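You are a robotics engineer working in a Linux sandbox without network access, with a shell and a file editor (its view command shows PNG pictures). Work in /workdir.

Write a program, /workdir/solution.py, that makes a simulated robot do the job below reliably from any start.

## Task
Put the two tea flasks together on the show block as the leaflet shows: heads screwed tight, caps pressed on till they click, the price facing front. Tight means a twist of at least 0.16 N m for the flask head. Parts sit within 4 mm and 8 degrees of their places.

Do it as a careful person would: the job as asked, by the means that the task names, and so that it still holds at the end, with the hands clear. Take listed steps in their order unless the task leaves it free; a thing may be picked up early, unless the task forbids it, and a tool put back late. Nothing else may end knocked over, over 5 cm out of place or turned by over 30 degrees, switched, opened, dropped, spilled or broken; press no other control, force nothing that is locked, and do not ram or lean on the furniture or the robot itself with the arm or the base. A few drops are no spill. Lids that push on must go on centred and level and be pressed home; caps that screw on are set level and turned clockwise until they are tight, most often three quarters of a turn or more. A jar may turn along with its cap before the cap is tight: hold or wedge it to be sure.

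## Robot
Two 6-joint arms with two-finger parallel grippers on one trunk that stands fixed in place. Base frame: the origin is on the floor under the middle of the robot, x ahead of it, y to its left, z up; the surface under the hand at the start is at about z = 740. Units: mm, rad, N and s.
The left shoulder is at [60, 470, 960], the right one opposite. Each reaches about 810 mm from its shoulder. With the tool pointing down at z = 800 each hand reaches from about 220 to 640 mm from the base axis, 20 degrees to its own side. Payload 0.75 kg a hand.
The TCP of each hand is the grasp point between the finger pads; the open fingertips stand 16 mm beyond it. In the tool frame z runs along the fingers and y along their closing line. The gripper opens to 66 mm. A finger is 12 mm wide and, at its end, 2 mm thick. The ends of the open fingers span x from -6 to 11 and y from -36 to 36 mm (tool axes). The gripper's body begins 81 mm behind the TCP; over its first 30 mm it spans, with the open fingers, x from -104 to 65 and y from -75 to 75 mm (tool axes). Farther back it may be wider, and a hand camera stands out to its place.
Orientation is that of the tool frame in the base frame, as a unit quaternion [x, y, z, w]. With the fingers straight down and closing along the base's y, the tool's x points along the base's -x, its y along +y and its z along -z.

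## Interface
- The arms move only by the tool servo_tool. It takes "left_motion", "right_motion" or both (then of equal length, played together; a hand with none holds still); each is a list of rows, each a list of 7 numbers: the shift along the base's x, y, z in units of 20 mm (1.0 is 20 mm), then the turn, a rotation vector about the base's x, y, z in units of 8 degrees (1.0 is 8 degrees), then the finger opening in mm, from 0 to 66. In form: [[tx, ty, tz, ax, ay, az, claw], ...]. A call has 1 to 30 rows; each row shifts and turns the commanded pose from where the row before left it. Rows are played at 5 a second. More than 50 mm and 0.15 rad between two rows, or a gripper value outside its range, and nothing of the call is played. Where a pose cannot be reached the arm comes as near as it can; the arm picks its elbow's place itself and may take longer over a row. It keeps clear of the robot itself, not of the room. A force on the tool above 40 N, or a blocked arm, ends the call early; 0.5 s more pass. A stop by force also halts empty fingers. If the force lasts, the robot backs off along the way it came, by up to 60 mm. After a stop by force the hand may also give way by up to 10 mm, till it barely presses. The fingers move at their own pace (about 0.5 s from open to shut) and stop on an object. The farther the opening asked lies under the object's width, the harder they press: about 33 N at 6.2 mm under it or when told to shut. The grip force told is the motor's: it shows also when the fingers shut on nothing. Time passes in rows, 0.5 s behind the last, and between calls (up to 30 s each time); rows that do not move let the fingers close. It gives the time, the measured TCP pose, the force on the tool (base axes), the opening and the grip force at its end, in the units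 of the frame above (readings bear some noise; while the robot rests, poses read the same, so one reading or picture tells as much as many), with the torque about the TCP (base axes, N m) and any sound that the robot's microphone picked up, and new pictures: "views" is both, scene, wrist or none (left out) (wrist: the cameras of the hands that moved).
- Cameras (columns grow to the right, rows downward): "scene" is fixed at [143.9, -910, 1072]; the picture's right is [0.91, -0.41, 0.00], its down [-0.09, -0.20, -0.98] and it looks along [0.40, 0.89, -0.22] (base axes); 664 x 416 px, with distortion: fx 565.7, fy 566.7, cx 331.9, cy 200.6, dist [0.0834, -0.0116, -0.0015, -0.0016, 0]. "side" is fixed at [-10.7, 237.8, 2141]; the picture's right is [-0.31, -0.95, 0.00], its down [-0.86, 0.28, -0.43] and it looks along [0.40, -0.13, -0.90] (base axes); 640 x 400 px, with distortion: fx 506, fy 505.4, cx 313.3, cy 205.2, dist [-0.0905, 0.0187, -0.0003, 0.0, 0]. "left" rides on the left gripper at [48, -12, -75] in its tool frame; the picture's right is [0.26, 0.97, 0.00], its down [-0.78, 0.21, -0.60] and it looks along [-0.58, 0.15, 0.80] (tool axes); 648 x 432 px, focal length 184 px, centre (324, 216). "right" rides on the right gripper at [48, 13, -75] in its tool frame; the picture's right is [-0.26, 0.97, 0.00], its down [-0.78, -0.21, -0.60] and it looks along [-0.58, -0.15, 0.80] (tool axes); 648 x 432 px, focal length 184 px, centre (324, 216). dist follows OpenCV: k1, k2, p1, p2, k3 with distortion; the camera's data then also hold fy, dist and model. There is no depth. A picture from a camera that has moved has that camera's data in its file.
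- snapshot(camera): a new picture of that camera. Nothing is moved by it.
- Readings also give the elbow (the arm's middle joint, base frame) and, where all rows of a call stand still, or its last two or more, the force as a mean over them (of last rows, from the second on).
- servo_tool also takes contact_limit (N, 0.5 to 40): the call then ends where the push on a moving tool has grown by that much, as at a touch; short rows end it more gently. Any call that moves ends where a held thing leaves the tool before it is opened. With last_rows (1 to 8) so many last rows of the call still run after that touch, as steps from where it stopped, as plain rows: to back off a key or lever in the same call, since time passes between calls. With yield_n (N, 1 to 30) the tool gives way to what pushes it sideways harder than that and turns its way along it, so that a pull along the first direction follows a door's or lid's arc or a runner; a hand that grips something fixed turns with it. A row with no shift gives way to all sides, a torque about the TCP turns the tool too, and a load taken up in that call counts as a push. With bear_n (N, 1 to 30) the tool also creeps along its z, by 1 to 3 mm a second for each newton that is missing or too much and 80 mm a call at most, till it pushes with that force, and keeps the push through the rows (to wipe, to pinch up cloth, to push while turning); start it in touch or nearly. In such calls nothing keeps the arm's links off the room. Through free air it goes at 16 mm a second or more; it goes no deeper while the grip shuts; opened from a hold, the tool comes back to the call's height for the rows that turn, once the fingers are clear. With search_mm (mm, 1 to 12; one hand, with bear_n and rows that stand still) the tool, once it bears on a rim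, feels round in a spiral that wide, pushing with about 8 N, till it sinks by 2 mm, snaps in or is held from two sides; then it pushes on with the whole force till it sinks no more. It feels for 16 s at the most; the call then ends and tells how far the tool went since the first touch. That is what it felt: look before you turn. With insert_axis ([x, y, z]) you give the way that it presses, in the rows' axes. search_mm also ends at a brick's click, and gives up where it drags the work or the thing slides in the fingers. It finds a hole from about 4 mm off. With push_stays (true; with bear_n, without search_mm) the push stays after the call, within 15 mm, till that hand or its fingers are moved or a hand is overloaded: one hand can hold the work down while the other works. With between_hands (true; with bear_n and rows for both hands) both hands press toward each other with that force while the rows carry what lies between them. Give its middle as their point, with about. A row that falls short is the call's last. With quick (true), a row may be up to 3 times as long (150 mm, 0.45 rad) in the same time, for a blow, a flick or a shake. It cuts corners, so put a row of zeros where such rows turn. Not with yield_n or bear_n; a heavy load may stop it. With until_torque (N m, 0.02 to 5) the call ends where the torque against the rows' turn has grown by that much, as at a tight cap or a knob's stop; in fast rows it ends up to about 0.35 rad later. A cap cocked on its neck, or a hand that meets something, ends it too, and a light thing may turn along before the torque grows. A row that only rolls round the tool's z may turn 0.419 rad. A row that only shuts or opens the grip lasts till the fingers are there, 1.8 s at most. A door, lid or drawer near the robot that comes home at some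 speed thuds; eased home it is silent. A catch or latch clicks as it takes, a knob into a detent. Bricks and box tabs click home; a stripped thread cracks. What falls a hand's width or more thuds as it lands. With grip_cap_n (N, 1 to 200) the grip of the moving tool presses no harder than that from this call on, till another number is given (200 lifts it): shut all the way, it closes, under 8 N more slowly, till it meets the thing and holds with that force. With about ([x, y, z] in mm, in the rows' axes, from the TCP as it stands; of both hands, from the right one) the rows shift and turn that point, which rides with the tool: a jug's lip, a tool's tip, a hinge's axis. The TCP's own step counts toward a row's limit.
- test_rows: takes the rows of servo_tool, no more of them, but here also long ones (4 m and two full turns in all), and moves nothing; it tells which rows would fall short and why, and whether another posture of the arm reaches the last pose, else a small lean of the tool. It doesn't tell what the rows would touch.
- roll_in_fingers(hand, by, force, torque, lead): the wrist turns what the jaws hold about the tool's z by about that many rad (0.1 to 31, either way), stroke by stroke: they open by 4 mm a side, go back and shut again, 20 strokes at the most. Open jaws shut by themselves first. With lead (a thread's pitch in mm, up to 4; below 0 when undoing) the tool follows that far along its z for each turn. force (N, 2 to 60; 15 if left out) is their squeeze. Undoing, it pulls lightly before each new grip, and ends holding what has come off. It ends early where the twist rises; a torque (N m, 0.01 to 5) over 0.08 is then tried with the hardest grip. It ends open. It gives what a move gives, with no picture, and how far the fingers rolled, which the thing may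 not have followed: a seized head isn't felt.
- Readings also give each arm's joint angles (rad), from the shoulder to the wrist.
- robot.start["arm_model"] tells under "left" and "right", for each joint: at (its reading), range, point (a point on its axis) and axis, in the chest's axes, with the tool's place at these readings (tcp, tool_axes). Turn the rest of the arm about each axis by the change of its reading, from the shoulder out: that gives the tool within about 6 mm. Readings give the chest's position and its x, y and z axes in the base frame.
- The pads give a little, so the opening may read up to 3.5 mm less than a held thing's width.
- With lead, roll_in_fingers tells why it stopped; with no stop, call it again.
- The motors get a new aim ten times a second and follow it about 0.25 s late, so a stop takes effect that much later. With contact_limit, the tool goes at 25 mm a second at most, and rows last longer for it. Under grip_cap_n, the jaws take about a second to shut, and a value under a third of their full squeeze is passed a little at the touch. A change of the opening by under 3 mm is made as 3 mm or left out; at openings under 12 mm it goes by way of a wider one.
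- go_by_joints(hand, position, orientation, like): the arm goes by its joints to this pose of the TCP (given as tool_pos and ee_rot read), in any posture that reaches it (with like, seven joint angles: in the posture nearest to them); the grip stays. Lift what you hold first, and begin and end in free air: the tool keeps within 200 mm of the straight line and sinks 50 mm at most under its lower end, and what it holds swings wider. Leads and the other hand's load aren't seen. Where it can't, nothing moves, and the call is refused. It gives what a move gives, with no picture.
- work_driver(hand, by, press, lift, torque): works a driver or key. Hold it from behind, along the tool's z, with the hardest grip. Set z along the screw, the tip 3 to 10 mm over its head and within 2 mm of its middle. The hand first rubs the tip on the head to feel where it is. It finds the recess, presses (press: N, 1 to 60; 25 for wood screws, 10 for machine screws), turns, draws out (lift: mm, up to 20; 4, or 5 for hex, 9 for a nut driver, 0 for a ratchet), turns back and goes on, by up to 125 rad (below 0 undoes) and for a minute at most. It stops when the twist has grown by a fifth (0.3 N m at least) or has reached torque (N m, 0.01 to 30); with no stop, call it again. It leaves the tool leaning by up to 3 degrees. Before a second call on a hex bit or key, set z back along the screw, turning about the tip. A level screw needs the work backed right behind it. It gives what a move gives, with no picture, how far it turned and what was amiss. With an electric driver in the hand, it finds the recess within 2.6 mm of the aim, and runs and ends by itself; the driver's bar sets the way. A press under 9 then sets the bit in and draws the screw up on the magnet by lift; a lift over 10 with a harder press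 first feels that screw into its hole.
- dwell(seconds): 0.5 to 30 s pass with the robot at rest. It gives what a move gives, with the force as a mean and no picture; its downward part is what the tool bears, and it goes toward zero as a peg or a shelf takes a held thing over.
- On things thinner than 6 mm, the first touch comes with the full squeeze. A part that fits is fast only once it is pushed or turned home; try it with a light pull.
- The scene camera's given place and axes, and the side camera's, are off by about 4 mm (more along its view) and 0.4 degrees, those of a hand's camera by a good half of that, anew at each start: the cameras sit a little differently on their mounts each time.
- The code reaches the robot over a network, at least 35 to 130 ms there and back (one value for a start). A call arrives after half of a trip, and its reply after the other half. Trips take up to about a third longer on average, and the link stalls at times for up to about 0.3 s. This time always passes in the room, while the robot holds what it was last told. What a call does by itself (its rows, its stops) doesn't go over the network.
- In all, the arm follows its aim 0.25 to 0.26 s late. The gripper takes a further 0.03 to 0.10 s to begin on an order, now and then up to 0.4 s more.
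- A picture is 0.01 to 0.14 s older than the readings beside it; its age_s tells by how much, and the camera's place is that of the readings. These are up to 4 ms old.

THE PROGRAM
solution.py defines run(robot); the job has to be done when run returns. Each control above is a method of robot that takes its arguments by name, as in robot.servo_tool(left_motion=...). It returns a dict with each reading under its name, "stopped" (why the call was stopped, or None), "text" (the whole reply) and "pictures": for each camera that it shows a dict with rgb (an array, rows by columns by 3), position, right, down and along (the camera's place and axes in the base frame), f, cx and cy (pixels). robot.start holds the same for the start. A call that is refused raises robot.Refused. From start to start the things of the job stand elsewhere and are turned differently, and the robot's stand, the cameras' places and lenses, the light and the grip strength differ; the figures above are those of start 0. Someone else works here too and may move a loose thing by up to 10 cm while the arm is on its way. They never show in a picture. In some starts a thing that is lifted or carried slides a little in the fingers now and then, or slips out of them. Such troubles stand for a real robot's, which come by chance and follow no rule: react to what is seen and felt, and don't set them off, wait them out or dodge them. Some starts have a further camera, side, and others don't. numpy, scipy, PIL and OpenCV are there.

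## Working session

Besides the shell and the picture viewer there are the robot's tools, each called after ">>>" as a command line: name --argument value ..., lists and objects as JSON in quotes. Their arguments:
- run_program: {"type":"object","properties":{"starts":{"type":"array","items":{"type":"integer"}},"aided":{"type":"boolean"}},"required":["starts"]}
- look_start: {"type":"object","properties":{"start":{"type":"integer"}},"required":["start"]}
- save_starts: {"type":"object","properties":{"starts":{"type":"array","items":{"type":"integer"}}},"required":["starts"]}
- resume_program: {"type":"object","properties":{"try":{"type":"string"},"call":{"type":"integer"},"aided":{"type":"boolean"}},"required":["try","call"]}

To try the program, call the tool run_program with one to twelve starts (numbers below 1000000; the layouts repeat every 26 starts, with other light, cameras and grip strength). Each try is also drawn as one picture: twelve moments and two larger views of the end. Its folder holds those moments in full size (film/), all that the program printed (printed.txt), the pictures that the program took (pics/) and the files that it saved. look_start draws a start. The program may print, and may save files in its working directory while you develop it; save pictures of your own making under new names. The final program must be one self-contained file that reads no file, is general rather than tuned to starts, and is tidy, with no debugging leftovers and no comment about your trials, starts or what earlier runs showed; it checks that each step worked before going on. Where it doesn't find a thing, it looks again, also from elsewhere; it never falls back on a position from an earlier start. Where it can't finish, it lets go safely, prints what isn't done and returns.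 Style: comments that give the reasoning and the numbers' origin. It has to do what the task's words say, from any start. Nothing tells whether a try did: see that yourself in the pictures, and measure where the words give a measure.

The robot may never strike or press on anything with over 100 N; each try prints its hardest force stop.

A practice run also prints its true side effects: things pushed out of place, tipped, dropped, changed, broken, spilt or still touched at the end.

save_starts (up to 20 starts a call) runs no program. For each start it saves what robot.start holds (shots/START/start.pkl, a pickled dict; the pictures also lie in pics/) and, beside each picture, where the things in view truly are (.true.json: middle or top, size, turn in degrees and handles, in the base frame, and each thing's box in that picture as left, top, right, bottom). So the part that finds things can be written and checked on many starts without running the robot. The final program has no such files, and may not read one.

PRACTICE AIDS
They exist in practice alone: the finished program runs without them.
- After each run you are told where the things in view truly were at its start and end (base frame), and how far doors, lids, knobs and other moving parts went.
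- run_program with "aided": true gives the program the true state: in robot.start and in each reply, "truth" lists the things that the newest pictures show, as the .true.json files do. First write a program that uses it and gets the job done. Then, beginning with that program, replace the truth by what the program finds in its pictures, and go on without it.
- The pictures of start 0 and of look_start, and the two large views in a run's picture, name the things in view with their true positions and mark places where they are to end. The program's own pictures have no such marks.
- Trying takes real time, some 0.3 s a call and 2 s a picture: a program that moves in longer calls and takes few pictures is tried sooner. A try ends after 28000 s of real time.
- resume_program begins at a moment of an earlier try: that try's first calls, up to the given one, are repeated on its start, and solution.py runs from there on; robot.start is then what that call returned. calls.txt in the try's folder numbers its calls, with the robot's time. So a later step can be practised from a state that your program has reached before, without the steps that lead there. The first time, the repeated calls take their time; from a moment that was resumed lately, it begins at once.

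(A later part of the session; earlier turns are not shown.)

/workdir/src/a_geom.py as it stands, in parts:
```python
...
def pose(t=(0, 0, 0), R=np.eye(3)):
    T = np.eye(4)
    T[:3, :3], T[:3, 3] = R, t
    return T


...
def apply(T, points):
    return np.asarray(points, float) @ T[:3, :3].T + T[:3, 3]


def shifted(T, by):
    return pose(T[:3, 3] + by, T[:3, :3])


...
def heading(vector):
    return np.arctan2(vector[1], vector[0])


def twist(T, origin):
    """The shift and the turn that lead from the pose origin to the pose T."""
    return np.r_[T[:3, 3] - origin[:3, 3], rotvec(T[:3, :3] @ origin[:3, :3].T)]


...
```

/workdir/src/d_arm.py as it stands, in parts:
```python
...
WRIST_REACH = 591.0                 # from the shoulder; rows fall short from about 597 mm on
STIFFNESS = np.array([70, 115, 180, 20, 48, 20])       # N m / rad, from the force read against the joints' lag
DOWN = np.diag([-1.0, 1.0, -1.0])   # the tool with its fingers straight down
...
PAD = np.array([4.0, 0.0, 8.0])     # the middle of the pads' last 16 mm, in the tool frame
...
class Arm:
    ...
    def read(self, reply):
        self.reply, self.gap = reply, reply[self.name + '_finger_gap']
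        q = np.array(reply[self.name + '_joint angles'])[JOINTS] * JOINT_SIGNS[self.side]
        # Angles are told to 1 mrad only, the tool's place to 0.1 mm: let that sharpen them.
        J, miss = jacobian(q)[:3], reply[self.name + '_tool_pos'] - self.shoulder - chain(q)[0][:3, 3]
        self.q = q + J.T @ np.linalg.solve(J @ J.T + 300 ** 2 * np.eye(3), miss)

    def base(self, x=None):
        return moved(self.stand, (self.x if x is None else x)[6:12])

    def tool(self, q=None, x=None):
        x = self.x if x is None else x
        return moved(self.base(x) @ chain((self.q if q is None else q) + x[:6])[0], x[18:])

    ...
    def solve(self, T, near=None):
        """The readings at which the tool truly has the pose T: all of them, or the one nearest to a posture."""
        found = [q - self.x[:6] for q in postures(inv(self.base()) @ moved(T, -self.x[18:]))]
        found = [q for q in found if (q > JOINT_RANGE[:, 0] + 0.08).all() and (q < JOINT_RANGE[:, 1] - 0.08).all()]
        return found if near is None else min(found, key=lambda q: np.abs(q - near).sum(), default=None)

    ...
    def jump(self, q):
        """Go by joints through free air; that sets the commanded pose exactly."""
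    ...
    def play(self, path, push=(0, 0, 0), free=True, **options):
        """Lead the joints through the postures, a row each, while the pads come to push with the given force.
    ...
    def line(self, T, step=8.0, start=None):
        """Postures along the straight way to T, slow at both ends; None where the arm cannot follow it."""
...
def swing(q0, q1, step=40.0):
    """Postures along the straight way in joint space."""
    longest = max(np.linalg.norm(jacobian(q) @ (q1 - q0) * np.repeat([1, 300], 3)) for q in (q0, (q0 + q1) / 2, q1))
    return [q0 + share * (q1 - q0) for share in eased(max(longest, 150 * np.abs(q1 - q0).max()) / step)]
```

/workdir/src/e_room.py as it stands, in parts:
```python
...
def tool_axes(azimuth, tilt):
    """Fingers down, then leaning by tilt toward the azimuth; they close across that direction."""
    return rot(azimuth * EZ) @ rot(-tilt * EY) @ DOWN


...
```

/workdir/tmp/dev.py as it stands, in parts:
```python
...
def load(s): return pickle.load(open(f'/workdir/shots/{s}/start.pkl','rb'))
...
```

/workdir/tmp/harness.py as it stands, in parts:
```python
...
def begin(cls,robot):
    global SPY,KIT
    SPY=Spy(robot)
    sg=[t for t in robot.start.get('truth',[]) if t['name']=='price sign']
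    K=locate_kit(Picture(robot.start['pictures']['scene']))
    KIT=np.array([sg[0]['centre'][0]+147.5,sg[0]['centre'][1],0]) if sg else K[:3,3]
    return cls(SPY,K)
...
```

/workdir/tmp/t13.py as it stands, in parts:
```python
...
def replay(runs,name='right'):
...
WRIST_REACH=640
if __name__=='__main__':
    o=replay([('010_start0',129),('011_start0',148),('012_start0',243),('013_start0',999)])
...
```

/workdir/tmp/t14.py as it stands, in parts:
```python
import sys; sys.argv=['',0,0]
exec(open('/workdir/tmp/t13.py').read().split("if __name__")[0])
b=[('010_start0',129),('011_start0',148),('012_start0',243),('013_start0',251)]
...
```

View /workdir/tmp/m.png

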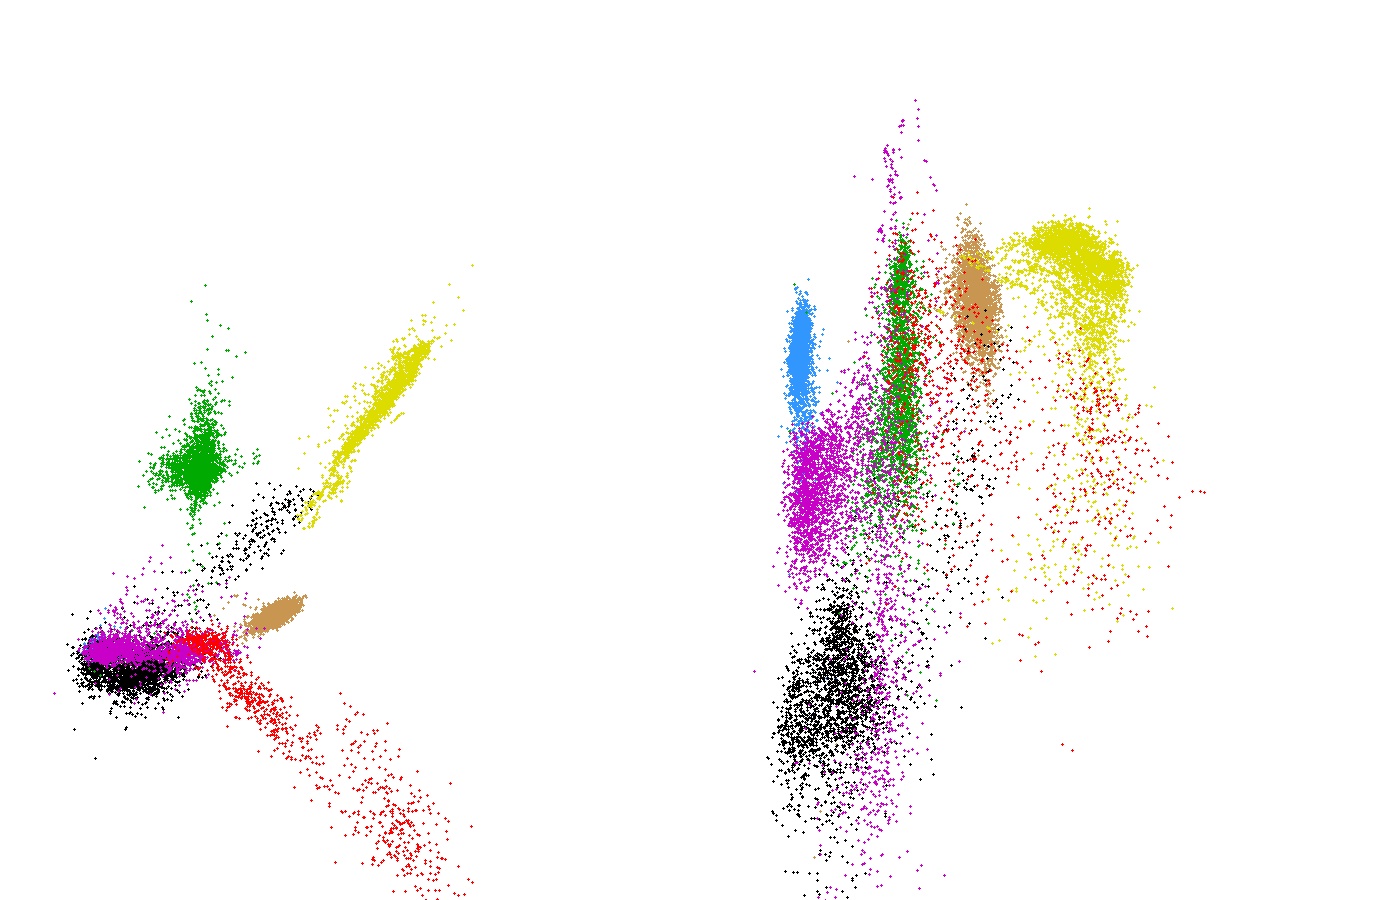

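```bash
cd /workdir; python3 tmp/t13.py 21 80 | cut -c1-200; cat > tmp/t17.py <<'EOF'
exec(open('/workdir/tmp/t13.py').read().split("if __name__")[0])
for s in (26,27,28,29,30,31,32,33):
  for name in('left','right'):
    o=replay([(f'019_start{s}',99)],name)
    print(s,name[0],' | '.join(str((b['qc'][-1]-b['q'])*1000) for b in o[2:5]))
EOF
python3 tmp/t17.py
```

```text
21 21 gap 66.1 q [ 0.4  2.2  0.3 -0.2] dq [  569.1   439.9   232.5   403.1 -1301.9  -456. ] lag [  1.9  -0.5   3.9 -19.1 -10.2  16.1] | pred1 -4.6 -46.2
23 3 gap 66.1 q [ 0.4  2.2  0.3 -0.2] dq [ -4.    3.4   4.5 -23.   -9.2  25. ] lag [ -5.1  -2.9   3.3 -13.   -4.5  15.9] | pred1 -4.6 -46.3
24 2 gap 66.1 q [ 0.4  2.2  0.2 -0.2] dq [ -6.9  -5.5  -3.5 -19.   -2.2  15. ] lag [ -1.1 -40.8 -11.9   1.9   3.8   0.9] | pred1 -4.5 -46.2
25 3 gap 66.1 q [ 0.4  2.2  0.2 -0.2] dq [ 0.1  2.9  4.7 -4.  10.9 -3. ] lag [ 5.3 -0.7  2.1  6.2 -0.4 -0.1] | pred1 -4.6 -46.3
26 2 gap 66.1 q [ 0.4  2.2  0.2 -0.2] dq [ 2.1  3.7 -4.7  6.   2.1  2. ] lag [  5.8  -3.7 -10.5  14.6  -8.6 -11.9] | pred1 -4.6 -46.4
27 6 gap 66.1 q [ 0.5  2.2  0.2 -0.3] dq [  4.4  85.7  -6.  -59.9 -82.   76. ] lag [  2.4  -4.1  -9.2 -20.6  -8.4  21.5] | pred1 -5.5 -48.3
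29 3 gap 66.1 q [ 0.5  2.2  0.2 -0.3] dq [ -2.7   9.   -0.  -29.  -16.   28. ] lag [ -0.4  -0.7   5.8 -12.3 -11.6  11.6] | pred1 -5.6 -48.5
30 2 gap 66.1 q [ 0.5  2.2  0.1 -0.3] dq [  0.3   3.4   2.3 -14.   -4.8 -19. ] lag [ 4.  -1.3  5.1 -2.  -9.4  4.7] | pred1 -5.7 -48.6
31 3 gap 66.1 q [ 0.5  2.2  0.2 -0.3] dq [ 3.3  1.6  2.1 31.  -2.  16. ] lag [  1.3  -2.8   3.  -13.7   1.4  12.4] | pred1 -5.7 -48.7
32 3 gap 66.1 q [ 0.5  2.2  0.1 -0.3] dq [ -5.4  -8.9  -2.1 -34.9  12.    2. ] lag [  1.6 -36.1  -9.5   3.6  -7.8  -5.1] | pred1 -5.6 -48.5
33 2 gap 66.1 q [ 0.5  2.2  0.1 -0.3] dq [ -0.3   7.7  -1.8   4.   -9.9 -11. ] lag [ 5.8  0.5 -8.1  5.3 -9.8  1. ] | pred1 -5.7 -48.6
34 3 gap 57.7 q [ 0.5  2.2  0.1 -0.3] dq [ -1.7   4.8  -3.3 -13.   -2.2  11. ] lag [  7.5  -4.3  -4.8  18.3  -7.6 -10. ] | pred1 -5.7 -48.7
35 7 gap 57.7 q [ 0.4  2.2  0.2 -0.2] dq [  3.4 -94.3  10.6  79.1  78.2 -81. ] lag [  1.7 -40.    3.3  16.3   2.8 -14.2] | pred1 -4.7 -46.6
37 29 gap 57.7 q [ 0.9  1.1 -0.   0.4] dq [ -316.3   485.9 -1101.2  -255.1   637.    154. ] lag [ -2.7 -10.6   6.7  15.2  -9.8 -14.7] | pred1 -9.0 -55.8
38 4 gap 57.7 q [ 0.9  1.1 -0.   0.4] dq [ -4.4  27.2   1.6   5.2 -27.1  -9. ] lag [ -2.  -10.4   8.7  15.7 -18.4 -13.4] | pred1 -9.2 -56.1
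40 3 gap 57.7 q [ 0.9  1.1 -0.   0.3] dq [ -2.    2.    3.2   8.9 -23.1 -10. ] lag [ -1.5  -9.9  10.2   7.3 -19.3  -7.2] | pred1 -9.2 -56.1
42 2 gap 57.7 q [ 0.9  1.1 -0.   0.3] dq [  3.3   0.7   7.3  -9.  -13.9  14. ] lag [  2.  -10.6   5.1  -0.2  -5.6   7.2] | pred1 -9.2 -56.2
43 2 gap 57.7 q [ 0.9  1.1 -0.   0.3] dq [ -3.4   1.2   0.1  -3.   12.2 -20. ] lag [ -0.5 -53.  -13.8  -2.    1.8   8.3] | pred1 -9.2 -56.2
44 3 gap 57.7 q [ 0.9  1.1 -0.1  0.3] dq [ 1.3 -0.7 -2.5 -7.   4.8 30. ] lag [  3.2 -54.1 -15.1   2.6  -2.3   0.5] | pred1 -9.2 -56.2
45 3 gap 57.7 q [ 0.9  1.1 -0.   0.4] dq [  0.2  -0.9 -11.3  12.    2.2 -17. ] lag [  3.4 -54.4  -5.6  -0.7 -15.2   5.6] | pred1 -9.2 -56.1
46 3 gap 57.7 q [ 0.9  1.1 -0.   0.3] dq [  0.3  -0.6  13.4  -7.  -12.2   8. ] lag [  3.  -54.2   2.3  -1.7  -7.8   0.9] | pred1 -9.2 -56.1
47 7 gap 57.7 q [ 0.9  1.1 -0.   0.3] dq [ -0.1  24.4  -7.3  11.  -18.1 -14. ] lag [ 3.2 -7.1 -9.2 -7.6 -9.9 10. ] | pred1 -9.3 -56.4
48 1 gap 65.5 q [ 0.9  1.1 -0.   0.3] dq [-0.2  4.2 -6.1 -0.   2.4  2. ] lag [  3.4 -11.3  -3.1  -7.6 -12.3   8. ] | pred1 -9.3 -56.5
49 7 gap 65.5 q [ 0.9  1.1 -0.   0.4] dq [  2.3 -52.9   6.7 -13.   53.9  11. ] lag [  0.9 -58.3   0.3   2.9  -1.7  -0.2] | pred1 -9.0 -55.8
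51 16 gap 65.5 q [0.6 1.3 0.  0.6] dq [-259.3 -263.8  113.7   55.8  244.8 -105. ] lag [ -0.8  -6.    7.6   5.2 -13.   -0.7] | pred1 -7.0 -51.5
53 3 gap 65.5 q [0.6 1.3 0.  0.6] dq [-0.9  5.1  4.8  9.2  3.1 -5. ] lag [-0.9 -8.3  5.4 -0.7  0.8  1.2] | pred1 -7.1 -51.6
54 12 gap 65.5 q [0.7 1.3 0.  0.5] dq [  -0.5   82.9   49.5    8.9 -135.9  -18. ] lag [ -0.9 -11.1  10.5  13.1  -8.5 -11.9] | pred1 -7.8 -53.1
56 3 gap 65.5 q [0.7 1.3 0.1 0.5] dq [ -0.8   4.9   2.6  21.2  -2.2 -26. ] lag [ -0.5 -10.5  12.6   5.8 -12.3   0.8] | pred1 -7.8 -53.2
57 2 gap 65.5 q [0.7 1.3 0.1 0.5] dq [-0.6  1.6  3.7 -4.1 -7.1  7. ] lag [ -0.3 -12.   11.3   3.5  -7.8   1.7] | pred1 -7.8 -53.2
58 2 gap 65.5 q [0.7 1.3 0.  0.5] dq [ 2.6 -0.   0.  -2.2  7.   5. ] lag [  1.5 -56.1  -6.2   5.2  -1.9  -0.9] | pred1 -7.8 -53.2
59 2 gap 65.5 q [0.7 1.3 0.1 0.5] dq [ -3.9  -0.9  -8.   20.1   0.4 -15. ] lag [  1.  -56.4   1.3 -11.6 -13.1  12.3] | pred1 -7.8 -53.2
60 3 gap 65.5 q [0.7 1.3 0.1 0.5] dq [ 0.1 -2.3 13.3 -6.  -9.3  1. ] lag [  4.8 -54.6   7.5 -13.3  -6.6  15.6] | pred1 -7.8 -53.2
61 3 gap 51.0 q [0.7 1.3 0.1 0.5] dq [  2.1  -0.8   0.1 -10.1   4.2  12. ] lag [  2.7 -53.8   7.4  -3.2 -10.8   3.6] | pred1 -7.8 -53.2
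62 7 gap 51.0 q [0.7 1.3 0.  0.6] dq [  3.8 -42.5 -11.5 -35.   66.   34. ] lag [  0.7 -58.6 -12.7   8.1   1.9  -2.1] | pred1 -7.4 -52.4
64 13 gap 51.0 q [ 0.8  0.9 -0.1  0.8] dq [ 255.3  143.5 -402.   -67.8  253.1  139. ] lag [  4.3 -16.3  -4.5  -1.7  -5.2  -0.6] | pred1 -8.5 -54.8
65 5 gap 51.0 q [ 0.8  0.9 -0.1  0.8] dq [  3.1   9.5  38.1  -7.2 -52.5   9. ] lag [  1.3 -11.9   4.6   3.4  -9.3  -4.8] | pred1 -8.6 -54.9
67 3 gap 51.0 q [ 0.8  0.9 -0.1  0.8] dq [ -2.8  16.6 -13.4  -3.7   5.3 -17. ] lag [  0.5 -17.6  -3.4  -0.4  -6.3   2.6] | pred1 -8.7 -55.2
68 2 gap 51.0 q [ 0.8  0.9 -0.1  0.8] dq [-0.1 -0.3 -0.2  2.  -0.   0. ] lag [ -0.  -66.4   9.4   3.1 -12.2   2.1] | pred1 -8.7 -55.2
69 2 gap 51.0 q [ 0.8  0.9 -0.1  0.8] dq [-0.6 -3.5  3.3  4.9 -4.9  5. ] lag [  0.1 -66.5   8.8   2.1  -9.1   0.9] | pred1 -8.7 -55.1
70 2 gap 51.0 q [ 0.8  0.9 -0.1  0.8] dq [-0.  -3.9  6.8 -0.   3.2  0. ] lag [  0.1 -63.4   2.    2.1  -6.3   1. ] | pred1 -8.7 -55.1
71 2 gap 51.0 q [ 0.8  0.9 -0.1  0.8] dq [-1.  -0.1 -0.4 -0.  -1.3 -2. ] lag [  1.1 -14.4  -9.3   2.1  -4.9   3. ] | pred1 -8.7 -55.1
73 2 gap 51.0 q [ 0.8  0.9 -0.1  0.8] dq [ 1.1  1.5 -6.4  0.  -6.7  2. ] lag [  3.9 -14.4  -6.    2.1  -4.4   2.5] | pred1 -8.7 -55.1
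74 2 gap 51.0 q [ 0.8  0.9 -0.1  0.8] dq [ 0.2  1.8  5.1 -1.   3.1  3. ] lag [  3.7 -15.7   4.5   0.   -2.3   0.8] | pred1 -8.7 -55.1
75 2 gap 51.0 q [ 0.8  0.9 -0.1  0.8] dq [ 1.4  0.  -5.3 -4.1  3.8  2. ] lag [  2.5 -64.5  -5.1   1.8  -4.2  -0.3] | pred1 -8.7 -55.1
76 2 gap 51.0 q [ 0.8  0.9 -0.1  0.8] dq [-1.  -3.3  1.5  2.2 -2.3  0. ] lag [ -0.5 -62.1   6.5  -0.6  -4.4  -3.1] | pred1 -8.7 -55.1
77 2 gap 51.0 q [ 0.8  0.9 -0.1  0.8] dq [-0.4  0.7  3.6 -2.1  0.3 -2. ] lag [ -0.7 -13.8   3.5   2.3  -3.1  -3.8] | pred1 -8.7 -55.1
78 12 gap 51.0 q [ 0.9  1.  -0.1  0.7] dq [ -1.6  30.6  33.6   3.9 -70.2 -10. ] lag [ 0.6 -9.3  2.   0.  -2.   1.2] | pred1 -8.9 -55.5
79 1 gap 65.8 q [ 0.9  1.  -0.1  0.7] dq [ 0.1  0.4  0.2 -4.   0.1  0. ] lag [ 0.5 -9.7  1.8  4.  -2.1  1.2] | pred1 -8.9 -55.5
80 13 gap 65.8 q [ 0.8  0.9 -0.1  0.8] dq [ -0.2 -57.6 -98.3  -7.1 153.9  -2. ] lag [ -0.4 -65.3  -0.7   4.   -3.3   7.6] | pred1 -8.5 -54.7
26 l [  2.   -5.7 -13.1   7.3  -7.6  -8.1] | [  0.2  -5.4 -14.5  -8.4   3.2   4.7] | [ -2.  -41.    2.8   0.3   4.7  -6.6]
26 r [  0.8  -2.6 -15.1  -4.9  -5.4   6.1] | [  3.9  -4.1 -14.4   0.1   2.8  -3.3] | [  5.1 -40.8   2.2  -4.8   0.4   8.8]
27 l [  1.5  -3.4 -16.6   6.7   0.5  -8.2] | [ -2.1  -5.5 -15.7  -3.1   3.4   1.3] | [ -1.5 -39.   -5.4  -0.8   5.3  -0.1]
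27 r [ -2.9  -4.5 -13.2  -4.5  -6.1   5.5] | [  2.7  -5.4 -14.5   3.4   2.1  -4.7] | [  3.9 -36.5   4.   -0.3  -0.4   7.3]
28 l [  1.2  -2.6 -20.4  10.5   2.   -9.1] | [ -2.5  -2.3 -15.8  -3.1  -1.5   2.7] | [ -3.  -39.5  -0.7  -2.6   5.4  -5.5]
28 r [  2.6  -1.6 -14.8  -7.8  -5.5  11.2] | [  1.7  -5.7 -14.5   1.1  -1.6  -6.9] | [  4.2 -39.3   2.3  -1.1   1.5   6. ]
29 l [  2.7  -6.6 -11.5   4.4  -3.4  -5.2] | [ -3.2  -5.9 -15.2  -3.7   2.7   2.7] | [ -3.7 -38.4  -5.3  -0.6   4.8  -7.9]
29 r [  1.   -5.  -12.   -1.   -7.3   0.8] | [  1.3  -5.7 -13.7   9.1   0.9  -7.1] | [  1.7 -32.5   0.2   0.2   3.5  -0.6]
30 l [ 3.3 -9.4 -6.9  8.2 -2.5 -5.5] | [ -1.6  -5.6 -13.5  -6.2  -1.6   2.2] | [ -1.8 -40.1  -0.4   1.1   1.8  -1.8]
30 r [  2.   -0.  -20.4  -4.1  -1.9   3. ] | [  6.1  -2.4 -16.    2.1   2.7  -2.6] | [  5.1 -36.6   1.7  -4.5   4.3  10.5]
31 l [  3.1  -2.3 -17.1   7.9   1.3 -11.4] | [ -2.8  -3.9 -13.4  -2.3   0.    2.5] | [ -3.3 -38.1  -5.7   0.3   2.9  -4.8]
31 r [  5.6  -3.1 -17.6  -7.5  -0.9  10.2] | [  4.7  -5.4 -13.6   3.9   1.2  -2.6] | [  3.8 -31.   -0.8  -1.3   1.9   5.4]
32 l [ -0.7   0.5 -19.4   5.8   0.8  -5.3] | [ -3.3  -2.7 -10.3  -7.5  -0.8   8.8] | [ -0.9 -40.9   2.1  -1.8   1.8  -2.1]
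32 r [ -2.4   0.4 -22.1  -8.   -1.7   5.4] | [  1.2  -8.2 -12.7   5.4  -0.9  -6.4] | [  1.6 -42.5   3.6   0.4   3.1   3.2]
33 l [  1.3  -1.4 -16.8   3.8   0.2   0.2] | [-5.5 -9.6 -4.4 -3.6 -5.6  4.1] | [ -1.  -42.7   0.9  -0.5   1.7  -5.1]
33 r [  2.8  -7.7 -12.5  -7.2  -5.9   4. ] | [  3.2  -4.6 -13.5   6.4   2.1  -2. ] | [  5.8 -38.    3.5  -4.2   4.    9.8]
```

```bash
cd /workdir; sed -i 's/STIFFNESS = np.array(\[70, 115, 180, 20, 48, 20\])   /STIFFNESS = np.array([140, 235, 360, 42, 97, 40])  /' src/d_arm.py; grep -n STIFFNESS src/d_arm.py; cat > solution.py <<'EOF'
exec(open('/workdir/tmp/harness.py').read())
@guarded
def run(robot):
    job=begin(Hands,robot); out=[]; rng=np.random.default_rng(int(abs(robot.start['left_tool_pos'][0])*10))
    for side in (1,-1):
        arm=job.arms[side]
        arm.jump(min(arm.solve(pose((-200,340*side,980),tool_axes(0,0))),key=strain))
    for side in (1,-1):
        arm=job.arms[side]
        for place,tilt in (((15,60,940),65),((0,70,840),45),((-220,250,830),15)):
            p=np.multiply(place,[1,side,1]); az=heading(p-arm.base()[:3,3])
            T=pose(p,tool_axes(az,tilt*DEG)); q=min(arm.solve(T),key=strain,default=None)
            if q is None: continue
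            if place[0]==0: arm.play(swing(arm.q,q),free=False)
            else: arm.play(swing(arm.q,arm.solve(shifted(T,30*EZ),q)),free=False)
            for step,up in ((4,10),(2,6),(8,20)):
                for k in range(4):
                    G=shifted(T,np.r_[rng.uniform(-1.5,1.5,2),0])
                    a=arm.line(shifted(G,up*EZ),8); b=arm.line(G,step,a[-1])
                    arm.play(a+b,free=False)
                    out.append(dict(side=side,tilt=tilt,step=step,miss=apply(G,PAD)-apply(arm.tool(),PAD),turn=twist(G,arm.tool())[3:],dq=b[-1]-arm.q,way=arm.way.copy(),az=az))
        arm.play(swing(arm.q,min(arm.solve(pose((-200,340*side,980),tool_axes(0,0))),key=strain)),free=False)
    pickle.dump(out,open('exp.pkl','wb'))
EOF
```

```text
13:STIFFNESS = np.array([140, 235, 360, 42, 97, 40])      # N m / rad, from the force read against the joints' lag
232:            target = chain(aim + self.lag(aim, self.way) + load / STIFFNESS)[0]
```

>>> run_program --starts '[26,27]'

```text
start 26: the program ran to its end; ended at 203 s after 82 calls; force stops 0; side effects: none; picture: runs/021_start26/film.png
truly, at the start (base frame, mm): flask boot middle [404.0, 378.0, 761.0], turned -73.0 degrees; tea flask middle [648.0, 217.0, 813.0], turned 51.0 degrees; tea strainer middle [561.0, 357.0, 773.0], turned 26.0 degrees; carry ring middle [484.0, 175.0, 759.0], turned 0.0 degrees; flask boot middle [323.0, -113.0, 753.0], turned 39.0 degrees; tea flask middle [634.0, -217.0, 813.0], turned 39.0 degrees; tea strainer middle [709.0, -303.0, 773.0], turned -123.0 degrees; carry ring middle [484.0, -175.0, 759.0], turned 0.0 degrees; price sign middle [428.0, 0.0, 772.0], turned -90.0 degrees; flask head middle [649.0, 393.0, 766.0], turned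 -23.0 degrees; spout cap middle [473.0, 370.0, 757.0], turned -90.0 degrees; flask head middle [659.0, -396.0, 766.0], turned 137.0 degrees; spout cap middle [473.0, -370.0, 757.0], turned -90.0 degrees; blue kit board middle [553.0, 0.0, 750.0], turned -90.0 degrees; show block middle [576.0, 0.0, 760.0], turned -90.0 degrees
truly, at the end (base frame, mm): flask boot middle [404.0, 378.0, 761.0], turned -73.0 degrees; tea flask middle [648.0, 217.0, 813.0], turned 51.0 degrees; tea strainer middle [561.0, 357.0, 773.0], turned 26.0 degrees; carry ring middle [484.0, 175.0, 759.0], turned 0.0 degrees; flask boot middle [323.0, -113.0, 753.0], turned 39.0 degrees; tea flask middle [634.0, -217.0, 813.0], turned 39.0 degrees; tea strainer middle [709.0, -303.0, 773.0], turned -123.0 degrees; carry ring middle [484.0, -175.0, 759.0], turned 0.0 degrees; price sign middle [428.0, 0.0, 772.0], turned -90.0 degrees; flask head middle [649.0, 393.0, 766.0], turned -23.0 degrees; spout cap middle [473.0, 370.0, 757.0], turned -90.0 degrees; flask head middle [659.0, -396.0, 766.0], turned 137.0 degrees; spout cap middle [473.0, -370.0, 757.0], turned -90.0 degrees; grey tub middle [418.0, -675.0, 760.0], turned -90.0 degrees; security tag middle [248.0, -690.0, 750.0], turned -110.0 degrees

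start 27: the program ran to its end; ended at 202 s after 82 calls; force stops 0; side effects: none; picture: runs/021_start27/film.png
truly, at the start (base frame, mm): flask boot middle [403.0, 238.0, 761.0], turned 90.0 degrees; tea flask middle [663.0, 138.0, 813.0], turned 148.0 degrees; tea strainer middle [700.0, 233.0, 773.0], turned 120.0 degrees; carry ring middle [484.0, 125.0, 759.0], turned 0.0 degrees; flask boot middle [379.0, -249.0, 760.0], turned -120.0 degrees; tea flask middle [628.0, -233.0, 813.0], turned -37.0 degrees; tea strainer middle [531.0, -413.0, 773.0], turned -101.0 degrees; carry ring middle [484.0, -225.0, 759.0], turned 0.0 degrees; price sign middle [428.0, -50.0, 772.0], turned -90.0 degrees; flask head middle [643.0, 330.0, 766.0], turned -90.0 degrees; spout cap middle [473.0, 320.0, 757.0], turned -90.0 degrees; flask head middle [643.0, -430.0, 766.0], turned -90.0 degrees; spout cap middle [473.0, -420.0, 757.0], turned -90.0 degrees; blue kit board middle [553.0, -50.0, 750.0], turned -90.0 degrees; show block middle [576.0, -50.0, 760.0], turned -90.0 degrees
truly, at the end (base frame, mm): flask boot middle [403.0, 238.0, 761.0], turned 90.0 degrees; tea flask middle [663.0, 138.0, 813.0], turned 148.0 degrees; tea strainer middle [700.0, 233.0, 773.0], turned 120.0 degrees; carry ring middle [484.0, 125.0, 759.0], turned 0.0 degrees; flask boot middle [379.0, -249.0, 760.0], turned -120.0 degrees; tea flask middle [628.0, -233.0, 813.0], turned -37.0 degrees; tea strainer middle [531.0, -413.0, 773.0], turned -101.0 degrees; carry ring middle [484.0, -225.0, 759.0], turned 0.0 degrees; price sign middle [428.0, -50.0, 772.0], turned -90.0 degrees; flask head middle [643.0, 330.0, 766.0], turned -90.0 degrees; spout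 cap middle [473.0, 320.0, 757.0], turned -90.0 degrees; flask head middle [643.0, -430.0, 766.0], turned -90.0 degrees; spout cap middle [473.0, -420.0, 757.0], turned -90.0 degrees; grey tub middle [418.0, -725.0, 760.0], turned -90.0 degrees; blue kit board middle [553.0, -50.0, 750.0], turned -90.0 degrees; show block middle [576.0, -50.0, 760.0], turned -90.0 degrees
```

```bash
cd /workdir; cat > tmp/t18.py <<'EOF'
exec(open('/workdir/tmp/dev.py').read())
np.set_printoptions(precision=1,suppress=True,linewidth=200)
for f in sorted(glob.glob(f'/workdir/runs/{sys.argv[1]}*/exp.pkl')):
    o=pickle.load(open(f,'rb'))
    for k in range(0,len(o),4):
        g=o[k:k+4];R=rot(-g[0]['az']*EZ)
        print(g[0]['side'],g[0]['tilt'],g[0]['step'],' '.join(str(R@e['miss']) for e in g),'| dq sd',np.std([e['dq'] for e in g],0)*1000,'mean',np.mean([e['dq'] for e in g],0)*1000)
EOF
python3 tmp/t18.py 021
```

```text
1 65 4 [-0.3  0.7 -1.2] [-0.4 -0.2 -0.8] [-0.2  1.1 -0.8] [-0.3  0.1 -1. ] | dq sd [ 1.9  0.4  1.6 54.7  4.4 56. ] mean [  1.4   0.4  -1.2  35.7   6.6 -35.9]
1 65 2 [ 0.1  0.9 -0.7] [ 0.3 -0.4 -1.3] [0.6 0.4 0.6] [-0.2 -0.3 -1.1] | dq sd [ 1.8  0.9  1.2 47.1  1.9 44.8] mean [  0.6   1.5  -1.9  14.5   2.6 -14. ]
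1 65 8 [-0.1  0.6 -1.3] [ 0.   0.7 -1.4] [ 0.4  0.3 -1.4] [ 0.1  0.  -1.1] | dq sd [ 1.   0.6  2.  32.3  3.1 30.7] mean [ 0.6  2.2 -2.9 -2.3  5.9 -1.2]
1 45 4 [ 0.3 -1.  -1.3] [ 0.3 -0.2 -0.4] [ 0.6 -0.  -1.3] [ 0.9  0.7 -0.2] | dq sd [ 1.7  1.3  2.4 17.5  4.2 16.8] mean [ 0.5  3.7 -6.3 -9.2  6.2  9.3]
1 45 2 [ 0.8  1.2 -1.7] [ 0.5 -1.9 -1.3] [ 1.6 -0.1 -0.4] [ 0.4 -0.3 -1.2] | dq sd [ 0.7  0.9  2.1 16.2  2.  17.3] mean [-0.3  4.6 -4.6 -1.5  0.1  1.1]
1 45 8 [ 0.3 -0.1 -0.5] [ 1.2 -2.1 -1. ] [ 1.1 -0.2 -0.3] [1.5 1.1 0.1] | dq sd [ 1.4  1.3  2.9 10.5  4.1 12. ] mean [-0.1  4.1 -6.9 -4.9  3.7  3. ]
1 15 4 [ 0.2  0.4 -0.5] [ 0.9  0.3 -0.6] [ 0.9 -0.6 -1.1] [ 1.6 -0.2 -0.7] | dq sd [2.  1.3 1.2 4.2 2.5 7.2] mean [ 0.6  3.3 -0.8 -2.5 -5.1  1.7]
1 15 2 [ 0.8 -0.5 -1.4] [ 1.   0.5 -1.3] [ 1.   0.6 -1.1] [ 0.9 -0.4 -2.1] | dq sd [2.  1.3 1.  4.2 2.1 6.1] mean [ 0.8  4.9  0.8 -2.7 -9.5  2.4]
1 15 8 [ 1.2  0.3 -1.6] [ 1.2 -0.9 -2. ] [ 0.6  0.  -1.7] [ 1.1 -0.5 -1.6] | dq sd [2.3 1.2 1.6 4.1 1.6 7.6] mean [  0.8   5.1   1.9  -5.7 -12.4   4.2]
-1 65 4 [ 0.3 -2.8 -0.5] [0.6 1.  0.4] [ 0.  -1.  -2.1] [-0.2  0.9 -2. ] | dq sd [ 2.8  0.9  3.  21.6  6.1 20.1] mean [-0.6  2.1 -3.   4.2  5.1 -4.1]
-1 65 2 [-0.4 -0.7 -1.8] [-0.2 -0.9 -2.1] [-0.1  1.1 -1.5] [ 0.3 -1.1 -0.8] | dq sd [ 2.1  0.5  2.3 37.7  3.8 37.2] mean [ -1.    2.   -2.5 -17.9   7.3  16.8]
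-1 65 8 [-0.4 -3.1 -2. ] [ 0.1  0.7 -1.2] [-0.4  0.6 -2.3] [ 0.5 -3.  -1.9] | dq sd [ 3.4  1.1  0.7 33.7  2.7 32.3] mean [ -1.5   2.6  -2.6  10.7   6.8 -10.5]
-1 45 4 [ 0.1 -0.6 -1.8] [-0.1 -0.6 -1.8] [ 1.3 -0.4 -0.6] [ 0.4  1.4 -2.1] | dq sd [1.5 0.7 1.2 5.1 4.6 6.8] mean [ 0.4  5.2 -7.  -6.4  7.   6.2]
-1 45 2 [-0.2 -0.4 -1.7] [ 0.2  1.5 -1.9] [ 0.9  0.3 -1. ] [ 1.6 -0.2  0.2] | dq sd [1.3 0.8 3.2 4.5 3.4 5.7] mean [ 0.4  4.5 -6.4  0.4  5.   2.7]
-1 45 8 [ 0.2  1.5 -2.2] [ 1.1 -0.4 -1.9] [ 1.2  0.8 -0.8] [ 1.   1.6 -1.9] | dq sd [ 2.1  0.7  0.9 12.4  3.2 15. ] mean [ 1.2  6.5 -8.1  0.7  5.1  2.1]
-1 15 4 [ 0.6  0.1 -1.4] [ 0.2  0.6 -1.2] [ 0.4  0.1 -1.6] [ 0.8 -0.6 -1.3] | dq sd [1.6 1.  1.9 1.7 3.2 0.5] mean [-0.2  4.4  0.3  1.1 -6.   0.5]
-1 15 2 [ 1.   0.  -1.5] [ 0.7  0.6 -2.2] [ 1.  -0.3 -2.1] [ 1.   1.1 -2.4] | dq sd [1.5 0.8 1.8 3.5 3.7 3. ] mean [ 2.1  7.1 -0.4 -4.4 -8.7  6.2]
-1 15 8 [ 0.6  0.  -2.2] [ 0.4  0.1 -2.1] [ 1.1 -0.1 -2.3] [ 1.5 -1.1 -2.4] | dq sd [2.  1.7 2.7 4.7 3.3 7.1] mean [-1.6  8.4 -1.9  3.5 -6.1 -2.3]
1 65 4 [ 0.6 -0.2  1.2] [ 0.4  3.1 -1. ] [ 0.9 -0.8 -0.4] [ 1.5 -0.5  0.4] | dq sd [ 2.3  1.6  2.7 42.8  3.2 42.7] mean [   1.     2.8   -7.9 -135.9    8.7  132.5]
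1 65 2 [1.2 2.8 1.1] [ 1.4 -0.1  0.9] [1.5 2.  0.3] [ 1.  -0.5 -0.6] | dq sd [ 1.7  0.9  0.8 56.2  2.6 56.6] mean [  1.1   3.7 -10.6  70.3  10.1 -70.7]
1 65 8 [1.1 2.3 0.1] [ 1.3 -0.4 -0.3] [ 0.6  2.7 -1. ] [1.2 0.2 0.3] | dq sd [ 1.8  0.5  1.1 19.7  0.8 19.1] mean [  1.9   3.8  -6.  -47.7   1.8  46.5]
1 45 4 [ 1.4  0.5 -0.7] [ 1.7 -1.5  2. ] [ 1.1  0.1 -1. ] [ 0.9  0.8 -0.7] | dq sd [ 2.6  1.1  3.8 13.5  6.5 15. ] mean [-0.1  4.7 -9.   0.8  4.3  0.6]
1 45 2 [ 1.2 -0.7 -0.4] [ 1.5  1.1 -1. ] [ 1.9 -2.4  0.3] [ 1.8 -0.5 -0.8] | dq sd [1.4 1.2 1.7 6.1 2.  6.5] mean [ -1.7   6.9 -12.7   7.8   7.2  -9.4]
1 45 8 [ 1.5  0.  -1.1] [ 1.4 -1.6 -0.7] [ 1.1  0.4 -1.6] [ 1.2 -1.3 -0.5] | dq sd [2.1 1.  2.7 8.7 3.9 9.3] mean [-1.2  6.5 -9.4  3.6  3.1 -3.9]
1 15 4 [ 2.1  0.2 -0.1] [ 2.1 -1.7  0.2] [ 2.2 -0.5 -0.5] [ 2.2  0.1 -0.8] | dq sd [2.5 1.5 1.1 3.  1.6 2.6] mean [-1.1  4.6 -5.1 -0.2 -3.4 -0.2]
1 15 2 [ 2.6 -0.5 -0.8] [ 3.2  0.1 -0.1] [ 2.2 -1.4 -1. ] [ 1.9 -0.1 -0.9] | dq sd [1.5 0.5 1.1 0.4 1.9 1. ] mean [-1.3  5.1 -3.2  0.4 -9.1 -1.7]
1 15 8 [ 2.  -1.1 -1.5] [ 1.9 -0.9 -0.8] [ 1.7 -0.2 -0.8] [ 2.8 -0.2 -0.8] | dq sd [1.7 0.8 1.4 6.2 2.4 7.6] mean [-1.1  5.6 -3.3 -1.4 -7.7 -1.2]
-1 65 4 [-0.3  0.2 -1.8] [ 0.1 -0.1 -0.6] [-0.2  0.5 -1.5] [ 0.1  0.5 -2.1] | dq sd [ 1.2  1.   0.3 32.5  2.7 33.2] mean [  0.8   2.   -3.3  13.7   9.1 -10.5]
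-1 65 2 [ 0.3  0.2 -0. ] [ 0.7  0.3 -1.9] [ 0.3  0.7 -1.4] [ 0.3  0.  -0.6] | dq sd [ 1.4  1.5  2.3 31.2  4.4 30.4] mean [ -0.    2.5  -4.9 -13.    8.3  14.8]
-1 65 8 [-0.2  0.6 -2.1] [-0.   1.  -1.4] [ 0.8  0.2 -1.9] [ 0.7  0.1 -2. ] | dq sd [ 1.8  1.5  3.1 40.8  5.3 38.8] mean [  0.4   4.   -2.6 -11.6   2.2  14.4]
-1 45 4 [ 0.3  0.6 -2. ] [ 0.6  0.1 -1.6] [ 1.1  0.3 -1.4] [ 1.3 -0.8 -0.4] | dq sd [0.5 0.8 2.6 8.  4.4 6.3] mean [ 0.   5.3 -6.4  0.2  3.6  0.7]
-1 45 2 [ 1.1  0.5 -1.4] [ 1.3 -0.7 -0.7] [ 0.9  1.1 -1.1] [ 0.4  0.1 -2.3] | dq sd [ 1.   0.7  1.   9.3  2.1 12.2] mean [ 0.6  5.6 -6.7 -2.7  3.   6.7]
-1 45 8 [ 0.8 -0.1 -2.1] [ 1.7 -0.3 -0.4] [ 1.6 -0.2 -0.9] [ 2.5 -0.1 -0.2] | dq sd [ 0.9  0.9  3.3 13.6  3.4 15.2] mean [ 0.3  6.3 -8.7 -9.3  1.9 12.6]
-1 15 4 [ 1.3 -0.6 -1.3] [ 2.2 -0.2 -1.9] [ 2.2 -0.7 -1.3] [ 1.6 -1.  -1.6] | dq sd [1.  1.6 1.8 1.2 1.3 3.4] mean [-1.9  7.8 -3.1  0.2 -7.6 -1.9]
-1 15 2 [ 1.3 -0.9 -1.8] [ 1.7  0.  -1.3] [ 1.6 -1.7 -1.4] [ 1.8 -0.4 -1.4] | dq sd [1.5 0.5 0.7 2.8 1.5 3.1] mean [-2.1  6.5 -1.3  0.1 -9.6  0.6]
-1 15 8 [ 2.   0.2 -1.6] [ 2.3  0.1 -1.9] [ 1.8 -0.5 -2.3] [ 1.4 -0.4 -2. ] | dq sd [0.8 1.2 2.  0.3 2.1 3.9] mean [ 0.1  8.8 -2.5 -1.8 -9.9  4.6]
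```

```bash
cd /workdir; cat > tmp/t19.py <<'EOF'
exec(open('/workdir/tmp/t13.py').read().split("if __name__")[0])
for run in ('021_start26','021_start27'):
  for name in('left','right'):
    o=replay([(run,999)],name)
    print(run,name)
    for a,b in list(zip(o,o[1:]))[1:26]:
        qc=np.r_[a['qc'][-1,0],b['qc'][:,0]]
        print('  q0 moved %5.1f  lag %5.1f  cmd rel. to previous rest'%((b['q'][0]-a['q'][0])*1000,(qc[-1]-b['q'][0])*1000),(qc[[0,1,2,3,4,5,-1]]-a['q'][0])*1000,'q4 %.2f'%b['q'][4])
    break
EOF
python3 tmp/t19.py; python3 - <<'EOF'
import pickle
l=pickle.load(open('/workdir/runs/021_start26/log.pkl','rb'))
print([r['left_joint angles'][2] for n,c,k,r in l[:40]])
EOF
```

```text
021_start26 left
  q0 moved  -6.4  lag   0.6  cmd rel. to previous rest [-3.1 -2.8 -3.6 -4.6 -5.5 -5.8 -5.8] q4 -0.07
  q0 moved   5.5  lag   2.2  cmd rel. to previous rest [0.6 3.8 6.3 7.7 7.7 7.7 7.7] q4 -0.09
  q0 moved  -5.2  lag   1.2  cmd rel. to previous rest [ 2.2  2.4 -3.6 -4.  -4.  -4.  -4. ] q4 -0.07
  q0 moved   5.9  lag   1.7  cmd rel. to previous rest [1.2 3.7 6.3 7.6 7.6 7.6 7.6] q4 -0.08
  q0 moved  -5.2  lag   0.4  cmd rel. to previous rest [ 1.7 -3.6 -4.8 -4.8 -4.8 -4.8 -4.8] q4 -0.07
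  q0 moved   2.8  lag   1.2  cmd rel. to previous rest [ 0.4 -2.4  3.6  4.   4.   4.   4. ] q4 -0.07
  q0 moved  -3.1  lag  -0.4  cmd rel. to previous rest [ 1.2  2.4 -3.5 -3.5 -3.5 -3.5 -3.5] q4 -0.07
  q0 moved   5.5  lag   1.2  cmd rel. to previous rest [-0.4  3.5  5.5  6.6  6.6  6.6  6.6] q4 -0.07
  q0 moved   1.3  lag   2.4  cmd rel. to previous rest [1.2 2.5 2.8 3.2 3.5 3.6 3.6] q4 -0.07
  q0 moved  -5.3  lag  -0.3  cmd rel. to previous rest [ 2.4  2.4 -3.5 -4.5 -5.3 -5.6 -5.6] q4 -0.07
  q0 moved   3.7  lag   3.0  cmd rel. to previous rest [-0.3 -2.4  3.9  5.2  6.3  6.7  6.7] q4 -0.08
  q0 moved   1.5  lag   2.0  cmd rel. to previous rest [3.  2.5 2.8 3.1 3.3 3.4 3.4] q4 -0.07
  q0 moved  -5.3  lag  -0.7  cmd rel. to previous rest [ 2.   2.4 -3.1 -3.8 -4.6 -5.3 -6. ] q4 0.24
  q0 moved   1.9  lag   1.6  cmd rel. to previous rest [-0.7 -2.4  3.2  3.5  3.5  3.5  3.5] q4 0.23
  q0 moved   2.5  lag   0.9  cmd rel. to previous rest [1.6 2.6 3.1 3.3 3.3 3.3 3.3] q4 0.24
  q0 moved  -3.1  lag  -0.1  cmd rel. to previous rest [ 0.9  2.4  2.4 -3.2 -3.2 -3.2 -3.2] q4 0.23
  q0 moved  -1.6  lag  -0.8  cmd rel. to previous rest [-0.1 -2.4 -2.4 -2.4 -2.4 -2.4 -2.4] q4 0.24
  q0 moved  -1.8  lag  -2.1  cmd rel. to previous rest [-0.8 -2.8 -3.5 -3.9 -3.9 -3.9 -3.9] q4 0.24
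  q0 moved   5.4  lag   1.3  cmd rel. to previous rest [-2.1  3.5  5.5  6.6  6.6  6.6  6.6] q4 0.24
  q0 moved  -2.7  lag  -1.8  cmd rel. to previous rest [ 1.3 -3.4 -4.5 -4.5 -4.5 -4.5 -4.5] q4 0.24
  q0 moved   2.9  lag   1.5  cmd rel. to previous rest [-1.8 -2.4  3.9  4.4  4.4  4.4  4.4] q4 0.24
  q0 moved  -4.9  lag  -1.3  cmd rel. to previous rest [ 1.5  2.4 -3.7 -4.9 -5.8 -6.2 -6.2] q4 0.24
  q0 moved   3.5  lag   0.2  cmd rel. to previous rest [-1.3 -2.4 -2.4  3.2  3.6  3.7  3.7] q4 0.24
  q0 moved   0.4  lag   2.0  cmd rel. to previous rest [0.2 2.4 2.4 2.4 2.4 2.4 2.4] q4 0.23
  q0 moved  -3.6  lag  -1.2  cmd rel. to previous rest [ 2.   2.4 -3.3 -4.  -4.6 -4.8 -4.8] q4 0.24
021_start27 left
  q0 moved   2.8  lag   2.7  cmd rel. to previous rest [-1.3 -2.4  3.5  4.4  5.1  5.4  5.4] q4 0.00
  q0 moved  -6.2  lag   2.5  cmd rel. to previous rest [ 2.7  2.4 -3.  -3.4 -3.6 -3.6 -3.6] q4 0.02
  q0 moved   5.8  lag   1.4  cmd rel. to previous rest [2.5 3.7 6.  7.3 7.3 7.3 7.3] q4 -0.00
  q0 moved   0.8  lag   2.3  cmd rel. to previous rest [1.4 2.6 3.  3.2 3.2 3.2 3.2] q4 0.01
  q0 moved  -8.8  lag   0.7  cmd rel. to previous rest [ 2.3 -3.9 -6.7 -8.1 -8.1 -8.1 -8.1] q4 0.00
  q0 moved   6.3  lag   2.2  cmd rel. to previous rest [0.7 4.  6.9 8.5 8.5 8.5 8.5] q4 0.01
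  q0 moved  -4.0  lag  -0.1  cmd rel. to previous rest [ 2.2  2.4 -3.6 -4.  -4.  -4.  -4. ] q4 0.01
  q0 moved   4.7  lag   1.5  cmd rel. to previous rest [-0.1  3.4  5.2  6.2  6.2  6.2  6.2] q4 0.01
  q0 moved  -4.1  lag   1.0  cmd rel. to previous rest [ 1.5  2.4  2.4  2.4 -3.  -3.1 -3.1] q4 0.01
  q0 moved   5.9  lag   2.1  cmd rel. to previous rest [ 1.  -2.4  4.4  6.   7.4  8.   8. ] q4 0.02
  q0 moved  -6.9  lag   1.5  cmd rel. to previous rest [ 2.1  2.4 -3.5 -4.4 -5.1 -5.4 -5.4] q4 0.02
  q0 moved   7.1  lag   3.0  cmd rel. to previous rest [ 1.5  3.2  5.1  7.4  9.2 10.  10. ] q4 0.01
  q0 moved  -4.1  lag  -3.5  cmd rel. to previous rest [ 3.   2.4 -3.4 -4.5 -5.6 -6.6 -7.7] q4 0.33
  q0 moved  -5.3  lag  -1.6  cmd rel. to previous rest [-3.5 -3.6 -5.8 -7.  -7.  -7.  -7. ] q4 0.34
  q0 moved   8.6  lag  -1.9  cmd rel. to previous rest [-1.6  3.5  5.6  6.8  6.8  6.8  6.8] q4 0.33
  q0 moved  -3.7  lag  -2.2  cmd rel. to previous rest [-1.9  2.4 -4.1 -5.3 -5.9 -5.9 -5.9] q4 0.35
  q0 moved  -3.5  lag   0.6  cmd rel. to previous rest [-2.2 -2.5 -2.8 -3.  -3.  -3.  -3. ] q4 0.33
  q0 moved   4.6  lag  -0.0  cmd rel. to previous rest [ 0.6 -2.4  4.   4.6  4.6  4.6  4.6] q4 0.34
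  q0 moved  -3.2  lag  -2.2  cmd rel. to previous rest [-0.  -3.2 -4.6 -5.4 -5.4 -5.4 -5.4] q4 0.34
  q0 moved   5.8  lag  -1.2  cmd rel. to previous rest [-2.2 -2.4  4.1  4.6  4.6  4.6  4.6] q4 0.34
  q0 moved  -2.2  lag  -3.4  cmd rel. to previous rest [-1.2 -3.2 -4.8 -5.6 -5.6 -5.6 -5.6] q4 0.34
  q0 moved  -6.2  lag  -1.9  cmd rel. to previous rest [-3.4 -3.  -4.4 -6.1 -7.5 -8.1 -8.1] q4 0.34
  q0 moved   6.5  lag  -1.4  cmd rel. to previous rest [-1.9 -2.4  3.4  4.2  4.8  5.1  5.1] q4 0.33
  q0 moved  -6.0  lag  -1.3  cmd rel. to previous rest [-1.4  2.4 -4.1 -5.6 -6.8 -7.3 -7.3] q4 0.34
  q0 moved   4.1  lag  -0.4  cmd rel. to previous rest [-1.3 -2.4 -2.4  3.2  3.5  3.7  3.7] q4 0.34
[0.0, 0.0, 0.0, 0.0, 0.0, 0.0, 0.0, 0.0, 0.0, 0.0, 0.0, 0.0, 0.0, 0.0, 0.0, 0.0, 0.0, 0.0, 0.0, 0.0, 0.0, 0.0, 0.0, 0.0, 0.0, 0.0, 0.0, 0.0, 0.0, 0.0, 0.0, 0.0, 0.0, 0.0, 0.0, 0.0, 0.0, 0.0, 0.0, 0.0]
```

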